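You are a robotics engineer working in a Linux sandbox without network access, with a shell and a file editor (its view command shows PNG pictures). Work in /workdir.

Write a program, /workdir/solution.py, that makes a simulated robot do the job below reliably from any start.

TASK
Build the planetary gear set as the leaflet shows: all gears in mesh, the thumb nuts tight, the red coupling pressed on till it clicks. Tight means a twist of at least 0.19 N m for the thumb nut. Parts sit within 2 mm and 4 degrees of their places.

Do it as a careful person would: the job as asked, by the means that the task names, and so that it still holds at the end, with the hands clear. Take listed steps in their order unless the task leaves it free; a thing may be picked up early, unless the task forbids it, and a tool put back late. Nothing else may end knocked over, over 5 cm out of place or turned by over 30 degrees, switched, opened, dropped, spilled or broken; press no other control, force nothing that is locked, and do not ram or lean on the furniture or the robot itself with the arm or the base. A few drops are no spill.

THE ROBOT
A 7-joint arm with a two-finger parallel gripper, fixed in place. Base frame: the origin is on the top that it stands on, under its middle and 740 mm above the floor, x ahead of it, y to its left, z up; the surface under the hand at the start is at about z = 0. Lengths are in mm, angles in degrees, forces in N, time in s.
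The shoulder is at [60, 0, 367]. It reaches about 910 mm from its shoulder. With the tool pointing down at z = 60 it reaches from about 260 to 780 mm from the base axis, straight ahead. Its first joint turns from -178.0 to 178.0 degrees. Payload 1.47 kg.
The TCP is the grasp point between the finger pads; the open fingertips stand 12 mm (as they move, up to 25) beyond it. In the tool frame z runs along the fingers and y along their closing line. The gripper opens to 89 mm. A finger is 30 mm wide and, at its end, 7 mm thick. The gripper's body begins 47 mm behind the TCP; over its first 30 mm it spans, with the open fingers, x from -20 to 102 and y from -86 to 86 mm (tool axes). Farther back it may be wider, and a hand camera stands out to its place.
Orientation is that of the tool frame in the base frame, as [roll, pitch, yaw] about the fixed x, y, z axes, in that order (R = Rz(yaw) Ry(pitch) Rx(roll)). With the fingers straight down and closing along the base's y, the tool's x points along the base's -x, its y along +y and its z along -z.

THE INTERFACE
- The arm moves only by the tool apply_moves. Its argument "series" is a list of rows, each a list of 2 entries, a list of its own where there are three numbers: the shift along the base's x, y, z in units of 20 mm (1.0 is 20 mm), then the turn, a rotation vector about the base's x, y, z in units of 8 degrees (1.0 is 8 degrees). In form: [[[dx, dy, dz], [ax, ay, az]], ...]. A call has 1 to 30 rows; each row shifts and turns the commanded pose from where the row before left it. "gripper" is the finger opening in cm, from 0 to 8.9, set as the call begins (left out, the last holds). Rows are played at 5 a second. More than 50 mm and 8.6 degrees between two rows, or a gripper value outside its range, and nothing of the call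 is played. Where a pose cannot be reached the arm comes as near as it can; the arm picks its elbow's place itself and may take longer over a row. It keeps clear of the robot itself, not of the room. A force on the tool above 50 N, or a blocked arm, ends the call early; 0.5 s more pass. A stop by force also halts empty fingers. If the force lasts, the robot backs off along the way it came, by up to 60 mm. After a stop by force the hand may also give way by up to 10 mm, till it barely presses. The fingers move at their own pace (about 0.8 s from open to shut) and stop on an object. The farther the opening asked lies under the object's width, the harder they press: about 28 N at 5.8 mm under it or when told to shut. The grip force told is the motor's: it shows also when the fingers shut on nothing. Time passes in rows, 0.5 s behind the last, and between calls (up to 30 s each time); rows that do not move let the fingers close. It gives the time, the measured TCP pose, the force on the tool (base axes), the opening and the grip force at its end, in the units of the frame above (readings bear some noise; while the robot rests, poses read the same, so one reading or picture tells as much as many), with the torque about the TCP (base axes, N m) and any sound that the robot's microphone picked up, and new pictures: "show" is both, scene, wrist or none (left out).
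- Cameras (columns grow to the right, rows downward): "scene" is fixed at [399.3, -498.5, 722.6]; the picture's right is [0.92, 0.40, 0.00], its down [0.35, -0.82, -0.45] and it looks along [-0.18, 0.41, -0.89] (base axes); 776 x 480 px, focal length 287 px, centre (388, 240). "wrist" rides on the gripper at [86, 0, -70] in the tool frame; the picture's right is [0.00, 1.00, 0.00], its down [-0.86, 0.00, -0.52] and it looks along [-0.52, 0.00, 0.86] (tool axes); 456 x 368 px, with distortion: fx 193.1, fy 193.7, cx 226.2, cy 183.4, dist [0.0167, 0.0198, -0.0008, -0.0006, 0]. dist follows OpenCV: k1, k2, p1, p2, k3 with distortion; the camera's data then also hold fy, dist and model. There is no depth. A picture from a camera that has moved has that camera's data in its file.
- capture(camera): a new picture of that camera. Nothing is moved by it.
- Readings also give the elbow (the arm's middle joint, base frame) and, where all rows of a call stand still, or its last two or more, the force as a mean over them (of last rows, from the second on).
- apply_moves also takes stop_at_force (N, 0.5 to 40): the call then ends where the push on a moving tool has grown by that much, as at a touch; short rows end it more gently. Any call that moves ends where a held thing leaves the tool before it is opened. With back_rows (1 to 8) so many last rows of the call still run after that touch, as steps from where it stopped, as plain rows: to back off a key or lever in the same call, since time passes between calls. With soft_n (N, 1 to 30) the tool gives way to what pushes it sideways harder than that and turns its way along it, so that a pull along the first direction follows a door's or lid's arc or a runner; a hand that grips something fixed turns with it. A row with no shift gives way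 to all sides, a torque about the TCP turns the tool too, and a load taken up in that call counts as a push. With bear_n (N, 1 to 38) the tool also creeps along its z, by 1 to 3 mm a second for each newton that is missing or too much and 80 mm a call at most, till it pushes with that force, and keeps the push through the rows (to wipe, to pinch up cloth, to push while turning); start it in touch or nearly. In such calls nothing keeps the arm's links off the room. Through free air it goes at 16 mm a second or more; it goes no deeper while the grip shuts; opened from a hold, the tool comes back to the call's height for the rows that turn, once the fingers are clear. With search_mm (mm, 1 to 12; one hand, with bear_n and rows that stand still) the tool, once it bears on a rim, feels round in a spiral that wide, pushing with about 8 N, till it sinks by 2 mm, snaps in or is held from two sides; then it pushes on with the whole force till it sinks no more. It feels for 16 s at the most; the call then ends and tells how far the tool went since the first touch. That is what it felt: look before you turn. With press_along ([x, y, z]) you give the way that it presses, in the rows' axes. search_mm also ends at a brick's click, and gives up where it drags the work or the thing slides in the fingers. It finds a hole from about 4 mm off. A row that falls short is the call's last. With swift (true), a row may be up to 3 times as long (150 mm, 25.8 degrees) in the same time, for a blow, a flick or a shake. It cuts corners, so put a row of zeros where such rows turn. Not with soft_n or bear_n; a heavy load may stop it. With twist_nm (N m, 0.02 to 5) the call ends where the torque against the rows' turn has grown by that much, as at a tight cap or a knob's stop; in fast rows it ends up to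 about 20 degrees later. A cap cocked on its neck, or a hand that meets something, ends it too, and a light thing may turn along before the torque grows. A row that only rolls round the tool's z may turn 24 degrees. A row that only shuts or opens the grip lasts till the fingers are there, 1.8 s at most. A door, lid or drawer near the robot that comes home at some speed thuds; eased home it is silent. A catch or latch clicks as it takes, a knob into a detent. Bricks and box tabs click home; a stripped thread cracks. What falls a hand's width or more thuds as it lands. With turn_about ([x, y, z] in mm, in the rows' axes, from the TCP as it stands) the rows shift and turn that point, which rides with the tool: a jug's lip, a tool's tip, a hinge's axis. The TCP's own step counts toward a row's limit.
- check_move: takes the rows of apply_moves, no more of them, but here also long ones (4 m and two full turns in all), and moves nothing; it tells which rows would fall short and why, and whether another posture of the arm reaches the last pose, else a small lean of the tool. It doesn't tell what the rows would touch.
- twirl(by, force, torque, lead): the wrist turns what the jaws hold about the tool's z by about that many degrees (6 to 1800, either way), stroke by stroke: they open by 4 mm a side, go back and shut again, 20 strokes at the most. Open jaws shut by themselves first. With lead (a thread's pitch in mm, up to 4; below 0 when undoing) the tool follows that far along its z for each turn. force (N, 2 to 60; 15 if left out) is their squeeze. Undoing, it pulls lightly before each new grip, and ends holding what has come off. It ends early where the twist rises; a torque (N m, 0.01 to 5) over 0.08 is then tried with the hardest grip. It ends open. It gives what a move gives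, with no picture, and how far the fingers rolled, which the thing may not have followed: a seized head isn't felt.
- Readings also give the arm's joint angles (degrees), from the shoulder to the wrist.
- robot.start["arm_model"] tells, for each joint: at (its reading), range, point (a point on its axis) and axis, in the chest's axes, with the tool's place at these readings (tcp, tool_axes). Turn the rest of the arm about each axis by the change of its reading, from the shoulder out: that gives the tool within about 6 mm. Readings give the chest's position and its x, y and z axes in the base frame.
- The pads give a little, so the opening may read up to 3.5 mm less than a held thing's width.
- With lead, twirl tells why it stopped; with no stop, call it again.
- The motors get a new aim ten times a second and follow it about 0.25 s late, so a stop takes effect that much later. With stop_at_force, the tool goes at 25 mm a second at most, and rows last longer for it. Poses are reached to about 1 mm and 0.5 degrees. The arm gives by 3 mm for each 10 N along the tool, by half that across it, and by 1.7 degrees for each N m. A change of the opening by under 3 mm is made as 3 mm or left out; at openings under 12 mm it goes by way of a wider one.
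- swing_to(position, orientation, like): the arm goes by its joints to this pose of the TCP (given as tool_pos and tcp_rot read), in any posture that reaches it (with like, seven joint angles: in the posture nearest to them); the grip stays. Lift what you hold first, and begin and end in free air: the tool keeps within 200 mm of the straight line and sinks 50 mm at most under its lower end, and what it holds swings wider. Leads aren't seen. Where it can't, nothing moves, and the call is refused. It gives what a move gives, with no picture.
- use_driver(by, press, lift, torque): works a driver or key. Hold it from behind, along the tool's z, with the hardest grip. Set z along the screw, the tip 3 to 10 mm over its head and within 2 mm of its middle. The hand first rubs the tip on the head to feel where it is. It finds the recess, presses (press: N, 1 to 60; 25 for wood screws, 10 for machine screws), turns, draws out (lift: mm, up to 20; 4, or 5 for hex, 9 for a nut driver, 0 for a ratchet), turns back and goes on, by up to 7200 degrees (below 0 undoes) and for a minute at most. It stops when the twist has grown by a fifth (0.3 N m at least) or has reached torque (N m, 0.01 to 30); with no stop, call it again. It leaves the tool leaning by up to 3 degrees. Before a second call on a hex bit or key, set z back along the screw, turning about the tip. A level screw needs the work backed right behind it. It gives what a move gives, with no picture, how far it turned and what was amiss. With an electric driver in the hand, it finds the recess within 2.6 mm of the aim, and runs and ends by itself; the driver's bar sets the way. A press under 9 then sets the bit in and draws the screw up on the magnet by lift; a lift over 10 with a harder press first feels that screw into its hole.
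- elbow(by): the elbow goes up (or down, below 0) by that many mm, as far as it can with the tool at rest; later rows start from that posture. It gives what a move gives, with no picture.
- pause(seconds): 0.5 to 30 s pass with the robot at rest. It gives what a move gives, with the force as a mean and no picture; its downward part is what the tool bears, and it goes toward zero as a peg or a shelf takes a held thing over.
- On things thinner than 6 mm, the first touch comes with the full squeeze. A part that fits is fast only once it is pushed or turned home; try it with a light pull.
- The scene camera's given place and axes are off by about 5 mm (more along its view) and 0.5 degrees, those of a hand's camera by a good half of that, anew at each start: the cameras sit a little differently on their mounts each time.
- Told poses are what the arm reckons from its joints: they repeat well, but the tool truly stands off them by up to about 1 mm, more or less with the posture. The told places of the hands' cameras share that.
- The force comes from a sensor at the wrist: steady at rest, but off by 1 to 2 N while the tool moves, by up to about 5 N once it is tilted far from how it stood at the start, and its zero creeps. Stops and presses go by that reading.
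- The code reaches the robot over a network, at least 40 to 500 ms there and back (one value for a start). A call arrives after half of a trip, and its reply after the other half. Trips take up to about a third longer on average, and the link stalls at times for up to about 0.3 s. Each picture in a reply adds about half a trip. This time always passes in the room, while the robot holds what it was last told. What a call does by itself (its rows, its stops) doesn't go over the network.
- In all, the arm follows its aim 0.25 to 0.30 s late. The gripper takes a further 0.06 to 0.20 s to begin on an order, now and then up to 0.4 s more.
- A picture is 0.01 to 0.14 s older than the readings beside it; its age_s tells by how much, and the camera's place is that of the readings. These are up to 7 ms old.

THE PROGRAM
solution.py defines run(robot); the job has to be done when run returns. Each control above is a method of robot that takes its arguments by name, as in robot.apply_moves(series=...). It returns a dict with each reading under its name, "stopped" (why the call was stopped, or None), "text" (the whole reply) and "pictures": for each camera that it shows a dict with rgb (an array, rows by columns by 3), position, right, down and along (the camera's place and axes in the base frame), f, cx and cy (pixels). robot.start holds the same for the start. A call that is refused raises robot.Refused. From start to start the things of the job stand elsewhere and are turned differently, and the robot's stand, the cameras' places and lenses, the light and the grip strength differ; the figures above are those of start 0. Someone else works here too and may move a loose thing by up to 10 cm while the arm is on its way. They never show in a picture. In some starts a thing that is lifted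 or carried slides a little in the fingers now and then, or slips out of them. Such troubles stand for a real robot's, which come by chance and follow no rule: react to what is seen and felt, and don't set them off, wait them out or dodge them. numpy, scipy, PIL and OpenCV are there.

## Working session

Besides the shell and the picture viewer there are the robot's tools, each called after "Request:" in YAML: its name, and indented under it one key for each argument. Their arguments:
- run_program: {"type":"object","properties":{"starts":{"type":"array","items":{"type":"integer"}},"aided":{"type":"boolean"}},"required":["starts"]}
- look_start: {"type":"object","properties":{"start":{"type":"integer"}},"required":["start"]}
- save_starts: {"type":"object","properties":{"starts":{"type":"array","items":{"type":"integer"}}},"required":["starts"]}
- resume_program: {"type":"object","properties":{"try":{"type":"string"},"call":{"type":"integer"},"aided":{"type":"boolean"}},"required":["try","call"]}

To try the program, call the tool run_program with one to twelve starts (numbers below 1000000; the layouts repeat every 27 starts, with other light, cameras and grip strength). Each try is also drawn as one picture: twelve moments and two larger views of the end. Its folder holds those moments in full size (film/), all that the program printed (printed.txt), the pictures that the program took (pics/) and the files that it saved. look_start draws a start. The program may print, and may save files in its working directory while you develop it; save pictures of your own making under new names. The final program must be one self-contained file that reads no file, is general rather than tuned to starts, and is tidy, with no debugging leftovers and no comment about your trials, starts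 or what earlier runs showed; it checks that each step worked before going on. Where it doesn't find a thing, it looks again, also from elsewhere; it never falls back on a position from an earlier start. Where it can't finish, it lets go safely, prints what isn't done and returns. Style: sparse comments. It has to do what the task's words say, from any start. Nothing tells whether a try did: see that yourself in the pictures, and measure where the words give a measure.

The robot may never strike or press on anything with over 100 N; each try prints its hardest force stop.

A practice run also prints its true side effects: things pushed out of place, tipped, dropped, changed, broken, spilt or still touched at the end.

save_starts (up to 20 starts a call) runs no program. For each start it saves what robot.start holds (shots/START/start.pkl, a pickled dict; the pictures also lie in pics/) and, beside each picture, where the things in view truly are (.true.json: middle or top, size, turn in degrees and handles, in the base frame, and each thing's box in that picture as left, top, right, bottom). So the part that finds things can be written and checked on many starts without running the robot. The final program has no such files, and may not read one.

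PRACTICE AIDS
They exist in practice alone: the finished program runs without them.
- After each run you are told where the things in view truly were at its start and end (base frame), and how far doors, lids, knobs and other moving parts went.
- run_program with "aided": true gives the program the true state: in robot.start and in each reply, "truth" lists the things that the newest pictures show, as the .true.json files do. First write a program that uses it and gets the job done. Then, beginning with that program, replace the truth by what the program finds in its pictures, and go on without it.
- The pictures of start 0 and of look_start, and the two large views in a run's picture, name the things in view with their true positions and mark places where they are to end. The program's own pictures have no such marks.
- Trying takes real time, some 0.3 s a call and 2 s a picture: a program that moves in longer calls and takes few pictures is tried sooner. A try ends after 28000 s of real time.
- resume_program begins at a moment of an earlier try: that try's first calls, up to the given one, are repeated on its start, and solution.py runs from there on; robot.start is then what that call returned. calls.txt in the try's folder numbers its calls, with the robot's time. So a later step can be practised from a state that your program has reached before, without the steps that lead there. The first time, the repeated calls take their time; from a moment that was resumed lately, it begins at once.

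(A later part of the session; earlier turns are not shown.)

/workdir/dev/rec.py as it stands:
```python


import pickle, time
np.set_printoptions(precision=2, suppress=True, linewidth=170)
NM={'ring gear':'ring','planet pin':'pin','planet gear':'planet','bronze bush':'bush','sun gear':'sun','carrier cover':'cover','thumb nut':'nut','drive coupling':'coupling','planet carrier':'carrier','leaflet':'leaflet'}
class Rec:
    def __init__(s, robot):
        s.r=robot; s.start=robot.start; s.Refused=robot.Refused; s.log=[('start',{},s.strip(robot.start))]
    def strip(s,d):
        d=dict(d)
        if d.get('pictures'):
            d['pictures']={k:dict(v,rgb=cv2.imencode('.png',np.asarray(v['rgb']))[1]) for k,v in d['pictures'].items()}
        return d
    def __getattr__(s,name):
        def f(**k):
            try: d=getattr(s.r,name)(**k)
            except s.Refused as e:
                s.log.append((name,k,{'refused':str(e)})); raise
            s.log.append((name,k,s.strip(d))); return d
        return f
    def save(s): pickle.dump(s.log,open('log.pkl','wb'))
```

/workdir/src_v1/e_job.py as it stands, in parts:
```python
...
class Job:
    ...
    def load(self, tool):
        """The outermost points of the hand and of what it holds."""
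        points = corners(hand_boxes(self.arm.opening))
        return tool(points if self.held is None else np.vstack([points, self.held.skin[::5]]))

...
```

```bash
cd /workdir && grep -E "====|DROP|HUNT|GRASP|RECOVER|SETDOWN|INSERT|STOP|sight|survey" runs/018_start20/notes.txt | cut -c1-260 | sed -n 1,110p
```

```text
10 t24 ==== fit ring 0
26 t54 survey 14 nut 1.59 [605. 137.   0.] 0; planet 1.58 [290. 124.   0.] 0; cover 1.55 [843.  52.   0.] 0; nut 1.53 [ 434. -107.    0.] 0; ring 1.49 [670.   6.   0.] 0; planet 1.47 [404. 221.   0.] 0; nut 1.47 [243. 181.   0.] 0; coupling 1.45 [649. 192.   0
30 t91 sight ring 1.42 edge 0.67 moved [ 1.48  0.36 -0.  ] err[-1.5  0.3 -0. ] lean 0.0/0 dyaw -0.4
34 t96 GRASP ring [671.52   6.29  -0.  ] tilt 0.0 cost -6.45 op 15.3 gf 28.3 off [ 0.35 -0.45 -1.59] q [ 3. 53. -8. 91. 11. 37. -2.]
44 t114 INSERT ring 0 True foot [-0.58 -0.35 24.99] q [  5.  28.  -6. 135.  11.  17.  -9.]
48 t120 ==== fit bush 0
52 t128 sight bush 1.56 edge 0.65 moved [-0.06  0.07  0.  ] err[-1.7 -0.5  0.2] lean 0.0/0
56 t134 GRASP bush [318.27  28.5    0.  ] tilt 0.0 cost 20.5 op 23.7 gf 27.9 off [-0.14 -0.09  0.18] q [  4.  18.   4. 169.  10.  -7.  -7.]
68 t160 INSERT bush 0 True foot [0.93 1.18 6.32] q [ 10.  28.  -3. 139.  17.  10. -38.]
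72 t166 ==== fit pin 0
75 t171 sight pin 1.27 edge 0.45 moved [0.75 0.51 0.  ] err[-1.1 -0.6  0. ] lean 0.0/0
79 t177 GRASP pin [503.93 164.45   0.  ] tilt 0.0 cost -7.14 op 12.0 gf 28.1 off [ 0.57 -0.55  0.08] q [ 28.  31.  -7. 126.  10.  23.  -8.]
87 t191 INSERT pin 0 True foot [-0.13 -0.33  5.49] q [ 16.  26. -13. 137.  19.  18. -12.]
91 t198 ==== fit pin 1
94 t202 sight pin 1.18 edge 0.32 moved [ 0.3  -0.06  0.  ] err[-1.6 -0.5  0. ] lean 0.0/0
98 t208 GRASP pin [376.41 -85.49   0.  ] tilt 0.0 cost -5.94 op 12.0 gf 28.7 off [-0.31  0.19  0.68] q [  2.  16. -12. 156.  22.   8. -36.]
106 t224 INSERT pin 1 True foot [ 0.17 -0.13  5.06] q [ 22.  29. -13. 130.  16.  21.   2.]
110 t230 ==== fit pin 2
114 t242 sight pin 0.44 edge 0.44 moved [-1.03  0.66  0.  ] err[-4.2 -0.2  0. ] lean 0.0/0
114 t242 RECOVER <run_path>.Trouble: the pin is not where it was seen
116 t245 ==== fit pin 2
151 t318 HUNT pin 5 0.22 [104.97  36.64  15.28] err[-53.   17.6  -9.7] lean 126.3/0
151 t318 survey 9 planet 1.65 [290. 124.   0.] 0; nut 1.58 [605. 137.   0.] 0; nut 1.56 [ 434. -106.    0.] 0; cover 1.55 [843.  52.   0.] 0; nut 1.50 [243. 182.   0.] 0; planet 1.50 [404. 221.   0.] 0; planet 1.49 [ 302. -104.    0.] 0; coupling 1.45 [649. 19
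166 t351 HUNT pin 5 0.35 [ 304.57 -100.91   26.88] err[ 146.6 -119.9    1.9] lean 37.8/0
181 t387 HUNT pin 5 0.33 [493.41  45.77  29.59] err[-26.6 -10.2  -0.4] lean 39.0/0
216 t472 HUNT pin 5 0.21 [106.14  36.94  16.41] err[-51.9  17.9  -8.6] lean 126.4/0
216 t472 survey 10 planet 1.65 [290. 124.   0.] 0; nut 1.57 [605. 138.   0.] 0; cover 1.55 [843.  52.   0.] 0; nut 1.54 [ 434. -106.    0.] 0; planet 1.53 [404. 221.   0.] 0; nut 1.51 [242. 182.   0.] 0; planet 1.48 [ 302. -104.    0.] 0; coupling 1.44 [649. 1
219 t487 sight pin 0.66 edge 0.24 moved [ 2.15 -3.02  0.  ] err[-135.6  -55.6   -5. ] lean 0.0/0
234 t511 HUNT pin 5 0.31 [335.82 -53.16  19.85] err[-153.2  -60.2  -10.2] lean 116.6/0
234 t511 RECOVER <run_path>.Trouble: the pin is not where it was seen
236 t524 ==== fit pin 2
271 t608 HUNT pin 5 0.31 [335.13 -53.92  16.64] err[-153.9  -60.9  -13.4] lean 94.5/0
286 t645 HUNT pin 5 0.33 [486.92  36.97  33.15] err[-2.1 30.   3.2] lean 26.7/0
301 t677 HUNT pin 5 0.22 [103.87  37.63  14.53] err[-54.1  18.6 -10.5] lean 124.7/0
301 t677 survey 9 planet 1.62 [290. 124.  -0.] 0; nut 1.58 [605. 138.   0.] 0; nut 1.56 [ 434. -106.    0.] 0; cover 1.55 [843.  52.   0.] 0; planet 1.51 [ 302. -103.    0.] 0; nut 1.50 [243. 182.   0.] 0; planet 1.47 [404. 222.   0.] 0; coupling 1.46 [649. 19
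312 t0 HUNT pin 3 0.27 [90.37 56.29 11.95] err[-67.6  37.3 -13.1] lean 113.5/0
327 t733 HUNT pin 5 0.31 [494.31  41.55  35.82] err[-25.7 -14.4   5.8] lean 21.7/0
364 t823 HUNT pin 5 0.21 [104.99  36.13  15.16] err[-53.   17.1  -9.8] lean 126.1/0
379 t856 HUNT pin 5 0.32 [334.74 -54.59  15.33] err[-154.3  -61.6  -14.7] lean 93.2/0
394 t893 HUNT pin 5 0.34 [493.23  45.38  29.26] err[-26.8 -10.6  -0.7] lean 37.9/0
394 t893 survey 9 planet 1.67 [290. 124.   0.] 0; nut 1.59 [605. 138.   0.] 0; cover 1.55 [844.  52.   0.] 0; nut 1.54 [ 434. -106.    0.] 0; planet 1.52 [404. 221.   0.] 0; nut 1.51 [242. 182.   0.] 0; planet 1.47 [ 302. -104.   -0.] 0; coupling 1.44 [649. 19
420 t947 HUNT pin 5 0.33 [494.08  46.17  30.55] err[-25.9  -9.8   0.6] lean 39.2/0
420 t947 RECOVER <run_path>.Trouble: no pin was found
422 t958 ==== fit pin 2
459 t1046 HUNT pin 5 0.44 [ 295.19 -107.06   16.09] err[ 137.2 -126.1   -8.9] lean 132.8/0
459 t1046 survey 10 pin 1.39 [311. -97.  33.] 133; planet 1.64 [290. 124.   0.] 0; nut 1.59 [605. 138.   0.] 0; nut 1.55 [ 434. -106.    0.] 0; cover 1.55 [843.  52.   0.] 0; nut 1.52 [243. 182.   0.] 0; planet 1.51 [ 302. -104.    0.] 0; planet 1.45 [404. 221
463 t1069 sight planet 1.53 edge 0.67 moved [0.53 0.95 0.  ] err[-0.5  0.3  0.3] lean 0.0/0 dyaw -0.2
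467 t1078 GRASP planet [ 302.52 -102.66    0.  ] tilt 0.0 cost 31.23 op 41.6 gf 27.6 off [ 0.47 -0.33  0.53] q [-19.  21.  -8. 166. -24.  -7.  90.]
483 t1099 SETDOWN 0.0 [583.45 -87.21   0.  ]
483 t1099 ==== fit pin 2
489 t1111 RECOVER <run_path>.Trouble: the fingers missed the pin
491 t1114 ==== fit pin 2
528 t1204 HUNT pin 5 0.34 [ 311.95 -208.08   22.46] err[ 153.9 -227.1   -2.5] lean 108.7/0
528 t1204 survey 10 planet 1.64 [290. 124.   0.] 0; nut 1.59 [605. 138.   0.] 0; nut 1.55 [ 434. -106.    0.] 0; cover 1.55 [843.  52.   0.] 0; nut 1.52 [243. 182.   0.] 0; planet 1.50 [581. -88.   0.] 0; planet 1.46 [404. 221.  -0.] 0; coupling 1.45 [649. 193
531 t1219 sight pin 0.65 edge 0.21 moved [ 1.91 -4.41  0.  ] err[-136.7  -55.8   -5. ] lean 0.0/0
546 t1243 HUNT pin 5 0.3 [335.01 -55.06  16.17] err[-154.   -62.1  -13.8] lean 91.5/0
546 t1243 RECOVER <run_path>.Trouble: the pin is not where it was seen
548 t1255 ==== fit pin 2
583 t1336 HUNT pin 5 0.3 [335.1  -53.5   16.57] err[-153.9  -60.5  -13.4] lean 94.4/0
598 t1372 HUNT pin 5 0.33 [493.44  45.46  29.2 ] err[-26.6 -10.5  -0.8] lean 38.3/0
614 t1410 HUNT pin 5 0.34 [ 311.78 -208.81   22.55] err[ 153.8 -227.8   -2.4] lean 109.2/0
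614 t1410 survey 9 planet 1.65 [290. 124.   0.] 0; nut 1.58 [605. 138.   0.] 0; nut 1.55 [ 434. -106.    0.] 0; cover 1.55 [843.  52.  -0.] 0; nut 1.52 [242. 182.   0.] 0; planet 1.51 [581. -88.   0.] 0; coupling 1.45 [649. 193.   0.] 0; planet 1.45 [404. 221.
625 t0 HUNT pin 3 0.22 [115.76  68.54  36.45] err[-42.2  49.5  11.4] lean 129.0/0
640 t1475 HUNT pin 5 0.32 [495.25  40.71  37.48] err[-24.8 -15.3   7.5] lean 20.8/0
677 t1575 HUNT pin 5 0.3 [ 298.14 -211.6    17.89] err[ 140.1 -230.6   -7.1] lean 78.8/0
692 t1611 HUNT pin 5 0.31 [335.82 -53.16  19.83] err[-153.2  -60.2  -10.2] lean 117.8/0
707 t1648 HUNT pin 5 0.33 [492.95  45.62  30.2 ] err[-27.1 -10.4   0.2] lean 36.2/0
707 t1648 survey 10 planet 1.64 [290. 124.   0.] 0; nut 1.57 [605. 138.   0.] 0; cover 1.55 [844.  52.   0.] 0; nut 1.55 [242. 182.   0.] 0; nut 1.54 [ 434. -106.    0.] 0; planet 1.51 [404. 221.   0.] 0; planet 1.49 [581. -88.   0.] 0; coupling 1.44 [649. 193
711 t1667 sight pin 0.22 edge 0.19 moved [-3.94 -4.33  0.  ] err[ -0.7   3.7 -16.5] lean 97.0/0
715 t1685 sight pin 0.88 edge 0.49 moved [-0.14  1.6   0.  ] err[-3.   0.1  0. ] lean 0.0/0
719 t1696 GRASP pin [154.95  19.1    0.  ] tilt 40.0 cost 46.31 op 11.6 gf 27.9 off [-0.46 -0.34  0.25] q [-23.  19.  18. 165.  -4.  37.  10.]
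738 t1726 SETDOWN 0.0 [362.64 131.52   0.  ]
738 t1726 ==== fit pin 2
742 t1731 sight pin 1.24 edge 0.42 moved [1.48 0.11 0.  ] err[-1.9 -0.4 -0. ] lean 0.0/0
746 t1736 GRASP pin [364.12 131.63   0.  ] tilt 0.0 cost -7.14 op 11.6 gf 28.5 off [0.08 0.67 0.18] q [ -1.  18.  17. 154. -33.  10.  25.]
756 t1753 INSERT pin 2 True foot [-0.36 -0.08  4.91] q [-15.  24.  19. 141. -26.  17.  26.]
760 t1759 ==== fit planet 0
764 t1765 sight planet 1.53 edge 0.59 moved [-0.16  0.27  0.  ] err[-1.8 -0.2  0.3] lean 0.0/0 dyaw 0.2
768 t1771 GRASP planet [404.18 221.83   0.  ] tilt 0.0 cost 3.99 op 21.1 gf 27.9 off [ 0.02 -0.43  0.14] q [  7.  30.  20. 138. -36.  17.  36.]
775 t1785 INSERT planet 0 True foot [-0.2   0.46 21.66] q [-20.  26.  18. 136. -25.  20.  19.]
779 t1792 ==== fit planet 1
783 t1798 sight planet 1.6 edge 0.66 moved [1.41 0.51 0.  ] err[-0.4  0.7  0.3] lean 0.0/0 dyaw 0.2
787 t1804 GRASP planet [582.6  -87.25   0.  ] tilt 0.0 cost 3.66 op 21.6 gf 27.8 off [ 0.2   0.25 -0.26] q [-25.  42.  15. 112. -22.  28.   5.]
795 t1820 INSERT planet 1 True foot [-0.1   0.01 21.17] q [ -4.  30.  10. 129. -12.  22.  75.]
799 t1828 ==== fit planet 2
803 t1835 sight planet 1.59 edge 0.64 moved [-0.1  -0.33 -0.  ] err[-1.4 -0.3  0.3] lean 0.0/0 dyaw 0.0
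807 t1841 GRASP planet [289.63 123.74   0.  ] tilt 0.0 cost 6.37 op 21.6 gf 28.0 off [ 0.67  0.36 -0.06] q [ 16.  17.  -1. 164. -52.  -1.  59.]
809 t1846   STOP [443.4  70.5 113.7] [-0.5 -0.5 -0.1] stopped in row 7: the held thing left the tool; the commanded pose is now the measured one
809 t1846 RECOVER <run_path>.Slip: the planet slipped out of the fingers
811 t1850 ==== fit planet 2
833 t1890 survey 7 nut 1.58 [605. 138.   0.] 0; planet 1.58 [353. 144.  25.] 180; nut 1.56 [ 434. -106.    0.] 0; cover 1.54 [843.  52.   0.] 0; nut 1.44 [242. 182.   0.] 0; coupling 1.44 [649. 193.   0.] 0; sun 1.26 [247.  31.  -0.] 0
837 t1915 sight planet 0.36 edge 0.36 moved [2.07 1.85 0.  ] err[1.  0.8 0.7] lean 180.0/180 dyaw 11.6
837 t1915 RECOVER <run_path>.Trouble: the planet is not where it was seen
839 t1919 ==== fit planet 2
859 t1953 survey 7 nut 1.59 [605. 138.   0.] 0; cover 1.55 [844.  52.   0.] 0; nut 1.54 [ 434. -106.    0.] 0; nut 1.48 [243. 182.   0.] 0; coupling 1.46 [649. 193.   0.] 0; sun 1.30 [247.  31.  -0.] 0; planet 1.29 [353. 144.  25.] 180
865 t1985 sight planet 0.38 edge 0.38 moved [2.55 1.88 0.  ] err[1.6 0.8 0.7] lean 180.0/180 dyaw -11.8
865 t1985 RECOVER <run_path>.Trouble: the planet is not where it was seen
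867 t1988 ==== fit planet 2
887 t2023 survey 7 nut 1.58 [605. 138.   0.] 0; nut 1.56 [ 434. -106.    0.] 0; cover 1.54 [843.  52.   0.] 0; nut 1.46 [242. 182.   0.] 0; coupling 1.45 [649. 193.   0.] 0; sun 1.28 [247.  31.   0.] 0; planet 1.20 [349. 145.   0.] 0
891 t2046 sight planet 1.2 edge 0.33 moved [-3.01 -1.35  0.  ] err[-8.1 -1.1  0.3] lean 0.0/180 dyaw 0.6
895 t2055 sight planet 0.39 edge 0.39 moved [1.25 1.12 0.  ] err[0.8 0.8 0.7] lean 180.0/180 dyaw -11.5
895 t2055 RECOVER <run_path>.Trouble: the planet is not where it was seen
897 t2058 ==== fit planet 2
917 t2094 survey 7 nut 1.59 [605. 138.   0.] 0; nut 1.57 [ 434. -106.    0.] 0; cover 1.56 [844.  52.   0.] 0; nut 1.49 [242. 182.   0.] 0; coupling 1.46 [649. 193.   0.] 0; sun 1.30 [247.  31.   0.] 0; planet 1.19 [349. 145.   0.] 0
923 t2124 sight planet 1.22 edge 0.33 moved [-2.92 -2.53  0.  ] err[-8.1 -2.1  0.3] lean 0.0/180 dyaw 0.1
927 t2133 sight planet 0.35 edge 0.35 moved [1.65 1.85 0.  ] err[0.9 0.8 0.7] lean 180.0/180 dyaw 11.9
927 t2133 RECOVER <run_path>.Trouble: the planet is not where it was seen
929 t2136 ==== fit planet 2
949 t2171 survey 7 nut 1.59 [605. 138.   0.] 0; nut 1.57 [ 434. -106.    0.] 0; cover 1.55 [843.  52.   0.] 0; nut 1.49 [243. 182.   0.] 0; coupling 1.43 [649. 193.   0.] 0; sun 1.29 [247.  31.   0.] 0; planet 1.20 [349. 145.   0.] 0
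953 t2193 sight planet 1.21 edge 0.34 moved [-3.47 -1.83  0.  ] err[-8.5 -1.6  0.3] lean 0.0/180 dyaw -0.0
```

```bash
cd /workdir && awk '/fit coupling/{f=1} f' runs/018_start13/notes.txt | cut -c1-220 | head -90
```

```text
600 t1018 ==== fit coupling 0
603 t1024  feel left 0.17 side [ 0.83 -0.8 ] F [-0.2  0.   0.2] False
604 t1025 sight coupling 1.51 edge 0.7 moved [-0.85 -0.63  0.  ] err[-0.7 -0.2 -0.2] lean 0.0/0
607 t1029  feel left -0.58 side [ 0.29 -0.67] F [-0.2  0.1  0.5] False
608 t1030 GRASP coupling [347.31 101.77   0.  ] tilt 0.0 cost -5.94 op 28.1 gf 28.1 off [-0.21 -0.67 -0.67] q [ 16.  22.  -2. 159. -22.  -1.  -3.]
611 t1035 hold coupling 0.72 [ 0.04 -0.33 29.01] err[-0.8 -0.3 -0.4] lean 0.3/1
611 t1035 track True [473.9   90.82   0.83] 9.89
612 t1037  feel left 8.56 side [-0.   -0.03] F [-1.4  0.1  2.2] True
613 t1054   call apply_moves {'bear_n': 8, 'search_mm': 4, 'press_along': [0, 0, -1]} [474.3  90.6 102.2] | None | ['the tool went since the first touch: [0.4, 0.3, -5.1]']
614 t1055 INSERT coupling 0 False foot [ 0.37 -0.05 72.56] q [ -3.  18.  14. 138. -11.  24.   7.]
620 t1062  feel left 0.3 side [ 0.2 -0.3] F [-0.1  0.3 -0.1] False
620 t1062 hold coupling 0.74 [-1.44 -0.32 30.16] err[-1.5  0.2 -1.8] lean 3.3/2
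620 t1062 track True [474.43  90.83   0.87] 9.91
624 t1066  feel left 7.04 side [-0.48 -0.1 ] F [-0.5  0.   0.9] True
624 t1066 INSERT coupling 0 True foot [-0.55  0.03 77.34] q [ -3.  16.  14. 142. -11.  19.   7.]
632 t1076  feel left 12.43 side [ 0.67 -0.23] F [-0.2  0.4  1.8] True
639 t1082   STOP [476.8  91.  126.7] [-0.8 -0.1 13.8] 
640 t1083   STOP [477.6  91.  126.3] [-1.1  0.3 15.4] 
641 t1084   STOP [477.7  91.2 126.2] [-0.9 -0.2 15.8] 
642 t1084   STOP [478.   91.2 126. ] [-0.8  0.4 17.2] 
643 t1085   STOP [478.4  91.2 125.6] [-1.1 -0.4 19.3] 
644 t1086   STOP [479.   91.6 125.3] [-1.1  0.3 20.3] 
645 t1087   STOP [479.   90.7 123.3] [ 0.1 -0.6 19.3] 
646 t1088   STOP [479.   90.7 123.3] [-0.7 -1.2 21. ] 
647 t1088   STOP [479.2  90.5 123.2] [-1.7 -1.5 23.3] 
648 t1089   STOP [479.9  90.  123. ] [-1.3 -1.5 26.3] 
649 t1090   STOP [480.4  89.5 122.9] [-1.7 -2.  28.5] 
650 t1091   STOP [480.5  89.4 122.7] [-2.  -2.6 30.4] 
651 t1091   STOP [481.2  88.6 122.7] [-2.1 -3.4 31.8] 
652 t1092   STOP [482.1  88.  122.5] [-1.5 -4.7 33.1] 
653 t1093   STOP [483.6  86.9 122.1] [ 0.3 -5.9 34.1] 
654 t1094   STOP [484.4  86.1 121.9] [ 2.2 -5.7 34.3] 
655 t1094   STOP [486.9  85.1 120.9] [ 5.6 -5.8 32.7] 
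656 t1095   STOP [487.9  84.7 120.4] [ 7.1 -5.2 32.9] 
657 t1096   STOP [483.8  85.5 117.9] [-0.1 -0.5  0.7] stopped in row 1: the force on the tool passed its limit at 50 N (the readings are from af
663 t1102   STOP [485.1  84.8 148.7] [-0.1  0.3  0. ] stopped in row 4: the held thing left the tool; the commanded pose is now the measured one
664 t1102 RECOVER <run_path>.Trouble: the coupling did not click home
671 t1112  feel left -0.27 side [0.07 0.17] F [-0.1  0.2  0.5] False
672 t1113 PRESSED False 
672 t1113 RECOVER <run_path>.Trouble: the coupling is not on its seat
674 t1116 ==== fit coupling 0
690 t1138 survey 1 coupling 1.23 [667.  23.   0.] 0
693 t1146  feel left -0.16 side [-0.56  0.7 ] F [-0.1  0.   0.2] False
694 t1146 sight coupling 1.18 edge 0.46 moved [1.39 0.04 0.  ] err[ 3.9  0.7 -1.2] lean 0.0/90
709 t1167 HUNT coupling 5 0.61 [664.98  22.67  13.11] err[-0.   0.7 -0.9] lean 89.5/90
712 t1185  feel left 0.05 side [-0.32 -0.41] F [ 0.2 -0.2  0.2] False
714 t1188  feel left -0.24 side [-0.09 -0.31] F [ 0.2  0.4 -0.2] False
715 t1189 GRASP coupling [675.36  15.27  12.99] tilt 29.47 cost 54.31 op 28.1 gf 27.6 off [-0.29 -0.51 -0.31] q [ 28.  52. -27. 110. -34.   2.  83.]
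716 t1190  feel left 0.2 side [-0.4 -0.2] F [ 0.5  0.2 -0.3] False
718 t1193 hold coupling 0.74 [ 5.51 -0.07 22.79] err[-0.5  1.1 -0.7] lean 90.0/91
725 t1199  feel left -0.57 side [-0.03 -0.38] F [ 0.1 -0.4 -0.3] False
726 t1200 hold coupling 0.75 [ 5.97 -0.13 23.28] err[-1.6 -0.7 -0.3] lean 25.2/26
728 t1203  feel left 8.35 side [ 0.48 -0.51] F [-0.7  0.   0.9] True
730 t1205 SETDOWN 0.0 [576.36 -24.37   0.  ]
730 t1205 ==== fit coupling 0
733 t1210  feel left 0.3 side [-0.16  0.37] F [-0.2 -0.2  0.4] False
734 t1211 sight coupling 1.51 edge 0.72 moved [3.27 5.81 0.  ] err[-0.4  0.4 -0.2] lean 0.0/0
737 t1214  feel left -0.28 side [-0.83 -0.35] F [-0.1  0.1  0.2] False
738 t1216 GRASP coupling [579.63 -18.55   0.  ] tilt 0.0 cost -7.14 op 28.1 gf 28.1 off [-0.83 -0.25 -0.37] q [-14.  41.  11. 114. -17.  26.  11.]
741 t1220 hold coupling 0.76 [ 0.18 -0.25 29.33] err[-0.4  0.4 -0.8] lean 1.1/0
741 t1220 track True [474.04  90.66   0.74] 10.02
743 t1223  feel left 8.94 side [ 0.04 -0.17] F [-1.2  0.6  0.7] True
744 t1240   call apply_moves {'bear_n': 8, 'search_mm': 4, 'press_along': [0, 0, -1]} [473.9  89.4 103.1] | None | ['the tool went since the first touch: [0.6, -0.8, -4.2]']
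745 t1241   STOP [473.8  89.2 103.4] [-8.2 11.6  4.2] 
745 t1241 INSERT coupling 0 True foot [ 0.08 -0.83 73.34] q [-12.  18.  22. 139. -15.  24.  12.]
753 t1251  feel left 13.65 side [-0.14  0.74] F [-0.3  0.2  0.4] True
761 t1260   STOP [474.8  90.7 125.2] [-2.7 -0.2 13. ] 
762 t1261   STOP [474.9  90.7 125.1] [-3.3 -0.3 13.9] 
763 t1262   STOP [474.7  90.8 124.6] [-3.3 -0.7 15.3] 
764 t1262   STOP [474.7  90.7 124.1] [-3.4  0.  17.7] 
765 t1263   STOP [474.8  90.6 123.6] [-4.1 -0.1 19.6] 
766 t1264   STOP [474.1  90.5 119.8] [-0.7 -0.2 13.3] 
766 t1264   HEARD snap
767 t1265   STOP [471.5  90.2 133.3] [0.  0.  0.3] stopped in row 4: the held thing left the tool; the commanded pose is now the measured one
768 t1267 PRESSED True snap
770 t1270 track True [474.23  90.98   0.45] 10.06
770 t1270  match coupling 0.71 err[ 0.2 -0.  -0.5] lean 0.0/0
```

```bash
cd /workdir && awk '/fit coupling/{f=1} f' runs/018_start22/notes.txt | cut -c1-200 | grep -v "feel left -\?0\.[0-9]* " | head -100; for s in 10 23 14 2 16 25 7 1 0; do echo == $s; awk '/fit coupling/{f=1} f' runs/018_start$s/notes.txt | grep -E "hold|feel left [1-9]|INSERT|call|PRESSED|match" | cut -c1-150; done
```

```text
664 t1178 ==== fit coupling 0
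668 t1184 sight coupling 1.46 edge 0.65 moved [-0.6  -0.06  0.  ] err[-1.2  1.6 -0.2] lean 0.0/0
672 t1190 GRASP coupling [ 599.84 -166.43    0.  ] tilt 0.0 cost -7.14 op 27.9 gf 28.0 off [-0.04  0.33  0.23] q [-14.  46.  -3. 103.   5.  31.  -3.]
675 t1195 hold coupling 0.69 [-0.13 -0.26 30.09] err[-0.6  1.5 -0.2] lean 1.6/0
675 t1195 track True [548.29 -19.96   1.38] -92.54
679 t1200  feel left 8.04 side [-0.22 -0.18] F [-0.3 -0.1  0.4] True
680 t1217   call apply_moves {'bear_n': 8, 'search_mm': 4, 'press_along': [0, 0, -1]} [546.  -18.6 103.3] | None | ['the tool went since the first touch: [-1.3, 1.3, -4.3]']
681 t1218 INSERT coupling 0 False foot [-1.36 -1.68 72.04] q [ -2.  25.  -0. 126.  -0.  27.   1.]
684 t1223 hold coupling 0.7 [-0.56 -0.14 29.97] err[-2.   1.  -1.2] lean 0.6/2
684 t1223 track True [548.23 -20.     1.47] -92.54
686 t1226  feel left 6.95 side [-0.31  0.16] F [-0.9 -0.5  1.4] True
686 t1226 INSERT coupling 0 True foot [-0.22 -0.25 77.26] q [ -3.  24.   0. 126.   0.  27.  -1.]
692 t1236 PRESSED False 
692 t1236 RECOVER <run_path>.Trouble: the coupling is not on its seat
694 t1239 ==== fit coupling 0
710 t1265 survey 1 coupling 1.17 [662. -18.   0.] 0
714 t1274 sight coupling 1.28 edge 0.47 moved [0.65 2.38 0.  ] err[-1.9  2.  -1.2] lean 0.0/90
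729 t1296 track True [548.02 -20.15   0.61] -92.64
729 t1296 HUNT coupling 5 0.54 [665.35 -16.88  13.65] err[ 0.3  1.1 -0.4] lean 88.9/90
735 t1318 GRASP coupling [652.66 -18.18  13.39] tilt 18.86 cost 47.33 op 27.5 gf 28.2 off [0.22 0.37 0.3 ] q [ -9.  70.  15.  57. -17.  74.   1.]
738 t1322 hold coupling 0.5 [-10.26  -0.12  21.74] err[0.1 0.9 0.5] lean 89.3/91
747 t1331 hold coupling 0.64 [-10.64   0.14  21.16] err[ 0.2  1.8 -0.7] lean 25.9/26
749 t1335  feel left 8.89 side [0.59 0.15] F [-0.6 -1.1 -0.6] True
751 t1338 SETDOWN 0.0 [ 617.28 -173.82    0.  ]
751 t1338 ==== fit coupling 0
755 t1344 sight coupling 1.45 edge 0.66 moved [-6.09  1.13  0.  ] err[-0.8  1.3 -0.2] lean 0.0/0
759 t1349 GRASP coupling [ 611.19 -172.68    0.  ] tilt 0.0 cost -7.14 op 27.9 gf 28.5 off [ 0.11 -0.42  0.53] q [-32.  50.  16.  99. -22.  34.  14.]
762 t1354 hold coupling 0.7 [-2.06  0.07 31.21] err[-2.5  1.2 -1.5] lean 3.5/0
762 t1354 track True [548.15 -20.03   1.37] -92.59
766 t1359  feel left 7.64 side [-0.21 -0.  ] F [ 0.2 -0.7  0.1] True
767 t1377   call apply_moves {'bear_n': 8, 'search_mm': 4, 'press_along': [0, 0, -1]} [545.7 -19.5 103.4] | None | ['the tool went since the first touch: [-2.2, 0.4, -4.1]']
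768 t1378 INSERT coupling 0 False foot [-0.24 -2.55 70.75] q [-27.  26.  23. 128. -23.  25.  17.]
771 t1382 hold coupling 0.66 [-2.35  0.03 31.16] err[-2.5  1.4 -2.1] lean 0.5/2
771 t1382 track True [548.39 -20.06   1.76] -92.47
775 t1387  feel left 7.39 side [-0.27  0.  ] F [-0.2 -0.7  0.8] True
775 t1387 INSERT coupling 0 True foot [-0.08 -0.3  77.69] q [-27.  26.  23. 128. -21.  26.  15.]
784 t1400 PRESSED False 
784 t1400 RECOVER <run_path>.Trouble: the coupling is not on its seat
786 t1403 ==== fit coupling 0
802 t1429 survey 1 coupling 1.16 [691. -28.   0.] 0
804 t1435   call swing_to {} [479.7 -17.2 330.3] | None | []
808 t1442 sight coupling 1.03 edge 0.36 moved [-0.64  2.94  0.  ] err[-2.8  5.3 -1.2] lean 0.0/90
823 t1465 HUNT coupling 5 0.55 [693.25 -29.25  14.14] err[0.3 0.7 0.1] lean 87.8/90
829 t1488 GRASP coupling [689.23 -17.16  13.66] tilt 17.83 cost 53.24 op 27.5 gf 28.2 off [ 0.18 -0.35 -0.75] q [-6. 64. -2. 68. 22. 58. 51.]
832 t1494 hold coupling 0.65 [-9.88  0.59 21.36] err[0.1 0.8 0.2] lean 88.5/90
840 t1503 hold coupling 0.7 [-10.57   0.45  20.46] err[0.1 1.  1. ] lean 26.0/27
843 t1508  feel left 8.97 side [-0.14  0.42] F [-0.5 -1.3 -0.9] True
845 t1510 SETDOWN 0.0 [ 616.63 -173.65    0.  ]
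845 t1510 ==== fit coupling 0
849 t1516 sight coupling 1.42 edge 0.62 moved [-1.15 -0.54  0.  ] err[-0.5  0.8 -0.3] lean 0.0/0
853 t1521 GRASP coupling [ 615.48 -174.19    0.  ] tilt 0.0 cost -7.14 op 27.2 gf 28.1 off [ 0.52 -0.51  0.43] q [-36.  52.  21.  97. -27.  36.  16.]
859 t1531 hold coupling 0.65 [-0.84  0.08 30.27] err[-0.8  2.  -1.1] lean 1.1/1
859 t1531 track True [548.2  -20.04   1.4 ] -92.5
863 t1536  feel left 7.6 side [-0.69  0.32] F [-0.5 -0.6  1.6] True
864 t1553   call apply_moves {'bear_n': 8, 'search_mm': 4, 'press_along': [0, 0, -1]} [548.1 -19.1 104. ] | None | ['the tool went since the first touch: [0.1, 0.8, -4.6]']
865 t1554 INSERT coupling 0 False foot [-0.58 -0.68 72.42] q [-30.  28.  27. 124. -26.  32.  21.]
868 t1559 hold coupling 0.66 [-1.35  0.2  30.25] err[-1.8  0.5 -0.7] lean 1.4/1
868 t1559 track True [548.15 -20.1    1.52] -92.49
870 t1562  feel left 7.8 side [-0.13  0.48] F [-2.1  0.1  1.5] True
871 t1579   call apply_moves {'bear_n': 8, 'search_mm': 4, 'press_along': [0, 0, -1]} [547.6 -18.7 104.3] | None | ['the tool went since the first touch: [-0.6, 0.9, -5.3]']
872 t1580 INSERT coupling 0 False foot [-0.87 -0.71 72.7 ] q [-28.  27.  24. 126. -25.  29.  21.]
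878 t1588 hold coupling 0.65 [-1.62  0.13 30.34] err[-1.1  1.2 -1.3] lean 1.6/1
878 t1588 track True [548.34 -20.14   1.56] -92.51
882 t1593  feel left 7.57 side [-0.46  0.36] F [-2.1  0.4  1.5] True
883 t1604   call apply_moves {'bear_n': 8, 'search_mm': 4, 'press_along': [0, 0, -1]} [545.1 -19.6 103.9] | stopped in row 3: it sank and bears again, or is held from two sides; the commanded pose is 
884 t1605 INSERT coupling 0 False foot [-0.24 -1.07 72.04] q [-26.  25.  21. 131. -26.  20.  21.]
886 t1608 hold coupling 0.72 [-2.39  0.13 30.19] err[-1.9  0.6 -1.2] lean 1.7/3
895 t1615 hold coupling 0.69 [-2.42  0.18 30.26] err[-0.9  1.4 -1. ] lean 0.7/2
897 t1619  feel left 7.86 side [ 0.21 -0.3 ] F [ 0.5 -0.4  0.5] True
899 t1622 SETDOWN 0.0 [ 546.97 -152.49    0.  ]
899 t1622 ==== fit coupling 0
903 t1627 sight coupling 1.43 edge 0.62 moved [ 0.35 -0.57  0.  ] err[-0.7  0.9 -0.3] lean 0.0/0
907 t1633 GRASP coupling [ 547.31 -153.06    0.  ] tilt 0.0 cost -7.14 op 27.2 gf 27.8 off [ 0.39  0.26 -0.77] q [-32.  41.  14. 116. -22.  26.  15.]
913 t1643 hold coupling 0.62 [-0.67 -0.09 28.99] err[-1.7  1.1 -1. ] lean 1.6/0
913 t1643 track True [548.3  -19.76   1.31] -92.58
917 t1647  feel left 8.45 side [-0.54  0.27] F [ 0.2 -0.5  0.7] True
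918 t1658   call apply_moves {'bear_n': 8, 'search_mm': 4, 'press_along': [0, 0, -1]} [545.8 -20.1 103.3] | stopped in row 3: it sank and bears again, or is held from two sides; the commanded pose is 
919 t1659 INSERT coupling 0 True foot [-0.01 -1.32 73.02] q [-28.  27.  24. 127. -22.  26.  17.]
924 t1668  feel left 10.1 side [ 1.5  -0.34] F [ 1.1 -0.7  1.1] True
929 t1674   STOP [550.6 -18.7 125.6] [-1.3  0.4 12.3] 
930 t1675   STOP [550.8 -18.8 125.4] [-1.7  1.1 14.1] 
931 t1676   STOP [550.7 -18.8 124.9] [-1.9  0.8 15.7] 
932 t1677   STOP [550.6 -18.8 124.8] [-1.9  0.8 16.1] 
933 t1678   STOP [550.7 -18.7 124.5] [-2.6  0.7 18.2] 
934 t1679   STOP [550.7 -18.4 124.4] [-2.1  0.3 19.2] 
935 t1680   STOP [550.3 -18.7 120.6] [-0.1  0.2 13.4] 
935 t1680   HEARD snap
936 t1682   STOP [547.3 -19.3 134. ] [ 0.8 -0.6  0.5] stopped in row 4: the held thing left the tool; the commanded pose is now the measured one
937 t1684 PRESSED True snap
939 t1687 track True [548.22 -19.96   1.39] -92.58
939 t1687  match coupling 0.68 err[-0.8  1.   0.4] lean 0.0/1
== 10
743 t1246 hold coupling 0.75 [ 0.49  0.38 29.95] err[ 0.1 -1.3 -0.5] lean 1.1/0
747 t1250  feel left 9.26 side [-0.13 -0.18] F [-0.6  0.4  0.1] True
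748 t1267   call apply_moves {'bear_n': 8, 'search_mm': 4, 'press_along': [0, 0, -1]} [417.8 325.8 103.6] | None | ['the tool went since the first tou
749 t1268 INSERT coupling 0 True foot [-0.46 -0.73 73.06] q [ 26.  25.  15. 127. -13.  28.   8.]
754 t1276  feel left 9.69 side [0.62 0.5 ] F [0.  0.1 0.1] True
767 t1292 PRESSED True snap
769 t1295  match coupling 0.64 err[-0.1 -0.5 -0.6] lean 0.0/0
== 23
627 t1002 hold coupling 0.7 [-9.62 -0.09 31.98] err[-0.8 -1.1 -0.7] lean 1.4/0
630 t1006  feel left 8.37 side [0.92 0.  ] F [-0.3 -0.3  1.7] True
631 t1023   call apply_moves {'bear_n': 8, 'search_mm': 4, 'press_along': [0, 0, -1]} [495.2  -9.  106.7] | None | ['the tool went since the first tou
632 t1024 INSERT coupling 0 True foot [ 0.78  0.86 72.98] q [-33.  19.  32. 148.  29.  -1. -58.]
637 t1033  feel left 10.25 side [0.45 0.21] F [0.1 0.5 0.7] True
649 t1048 PRESSED True snap
651 t1050  match coupling 0.71 err[-0.1 -0.1 -0.4] lean 0.0/2
== 14
1024 t1933 hold coupling 0.7 [-10.82   0.    31.76] err[ 0.1  1.1 -1.1] lean 2.4/0
1028 t1939  feel left 6.15 side [-0.36  0.55] F [-0.4 -0.7 -1.5] True
1028 t1939 INSERT coupling 0 True foot [-0.71 -0.42 76.43] q [  5.  13. -10. 160.  -6. -15.   8.]
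1036 t1952  feel left 11.24 side [ 0.73 -0.43] F [-0.2 -0.8  0.4] True
1049 t1968 PRESSED True snap
1051 t1971  match coupling 0.73 err[ 1.4 -0.1  0.1] lean 0.0/3
== 2
625 t1017 hold coupling 0.76 [-8.25  0.24 30.71] err[ 0.  -0.3  0.1] lean 0.2/0
633 t1023 hold coupling 0.72 [-8.57  0.09 30.67] err[-0.2  0.4 -0.4] lean 0.2/0
635 t1027  feel left 7.87 side [0.12 0.3 ] F [0.8 0.6 0. ] True
648 t1044 hold coupling 0.69 [-1.46 -0.76 28.51] err[-0.4  0.6 -0.9] lean 1.3/1
650 t1047  feel left 8.21 side [-0.3   0.23] F [-1.7  1.2  0.9] True
651 t1057   call apply_moves {'bear_n': 8, 'search_mm': 4, 'press_along': [0, 0, -1]} [528.8 -41.4 102. ] | stopped in row 3: it sank and bears again,
652 t1058 INSERT coupling 0 True foot [ 1.08  0.15 72.92] q [ -6.  22.   0. 132.   3.  22.  -4.]
658 t1067  feel left 10.04 side [ 0.68 -0.33] F [ 0.5  0.4 -0.1] True
671 t1079 PRESSED True snap
673 t1082  match coupling 0.65 err[ 0.3  0.5 -0. ] lean 0.0/2
== 16
604 t1089 hold coupling 0.77 [-0.13 -0.37 29.14] err[-0.8  1.  -0.3] lean 1.5/0
608 t1094  feel left 8.81 side [-0.07 -0.07] F [-0.3  0.9  2.1] True
609 t1111   call apply_moves {'bear_n': 8, 'search_mm': 4, 'press_along': [0, 0, -1]} [511.8 101.5 103.1] | None | ['the tool went since the first tou
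610 t1112 INSERT coupling 0 True foot [ 0.25  0.99 73.92] q [-10.  24.  22. 131. -20.  27.  17.]
618 t1124  feel left 12.12 side [0.92 0.47] F [0.2 1.  0.2] True
632 t1142 PRESSED True snap
634 t1144  match coupling 0.71 err[-0.7  0.7 -0.3] lean 0.0/1
== 25
628 t1077 hold coupling 0.71 [-7.23  0.19 30.31] err[-1.8  0.1  0.1] lean 0.4/0
634 t1084 hold coupling 0.67 [-7.14  0.16 30.45] err[-1.  -0.9 -0.2] lean 0.5/1
636 t1087  feel left 7.89 side [0.32 0.09] F [-1.   0.8 -0.3] True
645 t1098  feel left 1.11 side [ 1.02 -0.1 ] F [-0.9  1.1 -1.2] False
652 t1108 hold coupling 0.61 [-0.33  0.59 30.61] err[-1.4 -0.4 -0.4] lean 0.8/0
656 t1113  feel left 9.71 side [ 0.96 -0.18] F [-0.7  1.2 -1.3] True
657 t1130   call apply_moves {'bear_n': 8, 'search_mm': 4, 'press_along': [0, 0, -1]} [505.3 127.  106. ] | None | ['the tool went since the first tou
658 t1131 INSERT coupling 0 True foot [ 0.6  -0.47 74.69] q [ 14.  22.   2. 129.  -2.  30.   2.]
666 t1142  feel left 12.68 side [-0.18 -0.52] F [-1.   1.3 -1.2] True
681 t1160 PRESSED True snap
683 t1162  match coupling 0.66 err[ 0.  -0.4  0. ] lean 0.0/2
== 7
660 t1076 hold coupling 0.64 [ 0.3  -0.77 30.13] err[-0.9  0.6  0.1] lean 1.1/0
662 t1079  feel left 8.95 side [-0.32 -0.35] F [-1.4 -0.2  2.3] True
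663 t1096   call apply_moves {'bear_n': 8, 'search_mm': 4, 'press_along': [0, 0, -1]} [504.4 -39.  104.2] | None | ['the tool went since the first tou
664 t1097 INSERT coupling 0 True foot [ 0.98 -1.4  74.15] q [-17.  21.  12. 132. -10.  29.   6.]
670 t1106  feel left 12.38 side [0.25 0.37] F [-0.4 -0.3  0.4] True
681 t1122 PRESSED True snap
683 t1124  match coupling 0.73 err[ 0.4  0.8 -0.3] lean 0.0/2
== 1
571 t1132 hold coupling 0.6 [11.8  -0.08 31.67] err[-2.4  0.6 -0.4] lean 0.7/0
574 t1137  feel left 8.5 side [-0.21  0.14] F [ 0.9 -0.7  0.7] True
575 t1154   call apply_moves {'bear_n': 8, 'search_mm': 4, 'press_along': [0, 0, -1]} [537.7  20.2 109.3] | None | ['the tool went since the first tou
576 t1155 INSERT coupling 0 True foot [ 1.05  0.18 74.32] q [ 15.  35. -16. 106.  15.  59.   0.]
582 t1166  feel left 10.6 side [0.02 0.54] F [ 0.  -0.2 -0.3] True
596 t1183 PRESSED True snap
598 t1186  match coupling 0.6 err[-0.9  0.1  0.3] lean 0.0/2
== 0
578 t1032 hold coupling 0.72 [-0.38 -0.05 29.31] err[ 0.6  0.2 -0.9] lean 1.2/0
582 t1037  feel left 8.67 side [ 0.09 -0.51] F [-1.   0.1  2.3] True
583 t1055   call apply_moves {'bear_n': 8, 'search_mm': 4, 'press_along': [0, 0, -1]} [ 401.3 -307.9  102.9] | None | ['the tool went since the first 
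584 t1056 INSERT coupling 0 True foot [ 0.18 -0.12 73.4 ] q [-20.  24. -20. 131.  18.  28. -12.]
592 t1068  feel left 9.81 side [0.16 0.06] F [ 0.2 -1.   0.1] True
601 t1082 PRESSED True snap
603 t1085  match coupling 0.68 err[ 1.1 -0.3 -0.6] lean 0.0/1
```

```bash
cd /workdir && cat dev/mont.py dev/dump.py dev/off.py | head -70; python3 - <<'E'
import pickle,cv2,numpy as np
log=pickle.load(open('runs/018_start20/log.pkl','rb'))
idx=[i for i,(m,k,d) in enumerate(log) if d.get('pictures') and (113<=i<=114 or 137<=i<=151 or i in(837,891,895))]
ims=[]
for i in idx:
    im=cv2.imdecode(log[i][2]['pictures']['wrist']['rgb'],1)[...,::-1].copy(); cv2.putText(im,str(i),(5,20),0,0.7,(0,0,255),2); ims.append(im)
while len(ims)%3: ims.append(0*ims[0])
cv2.imwrite('pics/m.png',np.vstack([np.hstack(ims[k:k+3]) for k in range(0,len(ims),3)])); print(idx)
E
```

```text
import sys,cv2,numpy as np
def mont(files,out,cols=2,s=2.0):
    T=[]
    for f in files:
        im=cv2.imread(f) if isinstance(f,str) else f
        im=cv2.resize(im,None,fx=s,fy=s,interpolation=cv2.INTER_CUBIC)
        if isinstance(f,str): cv2.putText(im,f.split('/')[-1][:-4],(4,14),0,.5,(0,255,255),1)
        T.append(im)
    h=max(t.shape[0] for t in T); w=max(t.shape[1] for t in T)
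    T=[cv2.copyMakeBorder(t,0,h-t.shape[0],0,w-t.shape[1],0) for t in T]
    while len(T)%cols: T.append(T[0]*0)
    cv2.imwrite(out,np.vstack([np.hstack(T[i:i+cols]) for i in range(0,len(T),cols)]))
if __name__=='__main__':
    mont(sys.argv[3:],'/workdir/dev/a.png',int(sys.argv[1]),float(sys.argv[2]))
import sys,pickle,numpy as np
np.set_printoptions(precision=1,suppress=True,linewidth=200)
log=pickle.load(open(f'runs/{sys.argv[1]}/log.pkl','rb'))
for i in range(int(sys.argv[2]),min(int(sys.argv[3])+1,len(log))):
    m,k,d=log[i]
    if 'tool_pos' not in d: print(i,m,d.get('text',d.get('refused',''))[:int(sys.argv[4]) if len(sys.argv)>4 else 100].replace('\n',' ')); continue
    s=np.array(k.get('series',[[[0]*3]*2]),float); o={a:(round(b,2) if isinstance(b,float) else b) for a,b in k.items() if a not in('series','like','position','orientation')}
    print(i,m[:5],len(s),s[:,0].sum(0)*20,(s[:,1].sum(0)*8),*[f'{a[:6]}={b}' for a,b in o.items()],'>',np.array(d['tool_pos']),np.array(d['tcp_rot']),'F',np.array(d['wrist_force']),'M',d['moment'],d['opening'],np.array(d['joint angles']).round().astype(int),(d['stopped'] or '')[:40])
"""helpers to look at recorded runs offline"""
import sys,json,pickle,time
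exec(''.join(open(f'src/{n}.py').read() for n in 'a_geom b_vision c_arm d_plan e_job'.split()))
exec(open('dev/rec.py').read())
class Dummy:
    class Refused(Exception): pass
def tool_of(d): return Pose(np.array(d['tool_pos'],float),Rotation.from_euler('xyz',d['tcp_rot'],degrees=True).as_matrix())
def pic(d,cam='wrist'): p=d['pictures'][cam]; return dict(p,rgb=cv2.imdecode(p['rgb'],1))
def view(log,i,mount=None):
    d=log[i][2]; e=[x[2] for x in log[:i+1] if 'tool_pos' in x[2]][-1]; return View(pic(d),mount,tool_of(e),e['opening'])
def shots(log): return [i for i,(m,k,d) in enumerate(log) if (d.get('pictures') or {}).get('wrist') is not None]
def job(n=18):
    r=Dummy(); r.start=pickle.load(open(f'shots/{n}/start.pkl','rb')); return Job(r)
def draw(v,items,scale=3,box=None):
    im=cv2.resize(v.rgb[:,:,::-1].copy(),None,fx=scale,fy=scale,interpolation=cv2.INTER_CUBIC)
    for (shape,pose),c in zip(items,[(0,255,0),(0,0,255),(255,0,255),(255,255,0)]*9):
        for p in v.edges(shape,pose)[1]: cv2.circle(im,tuple(((p+.5)*scale).astype(int)),1,c,-1)
    if box is not None:
        c=(v.pixel(box[0])*scale).astype(int); h=box[1]*scale
        im=cv2.copyMakeBorder(im,h,h,h,h,0)[c[1]:c[1]+2*h,c[0]:c[0]+2*h]
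    return im
[114, 139, 142, 145, 148, 151, 837, 891, 895]
```

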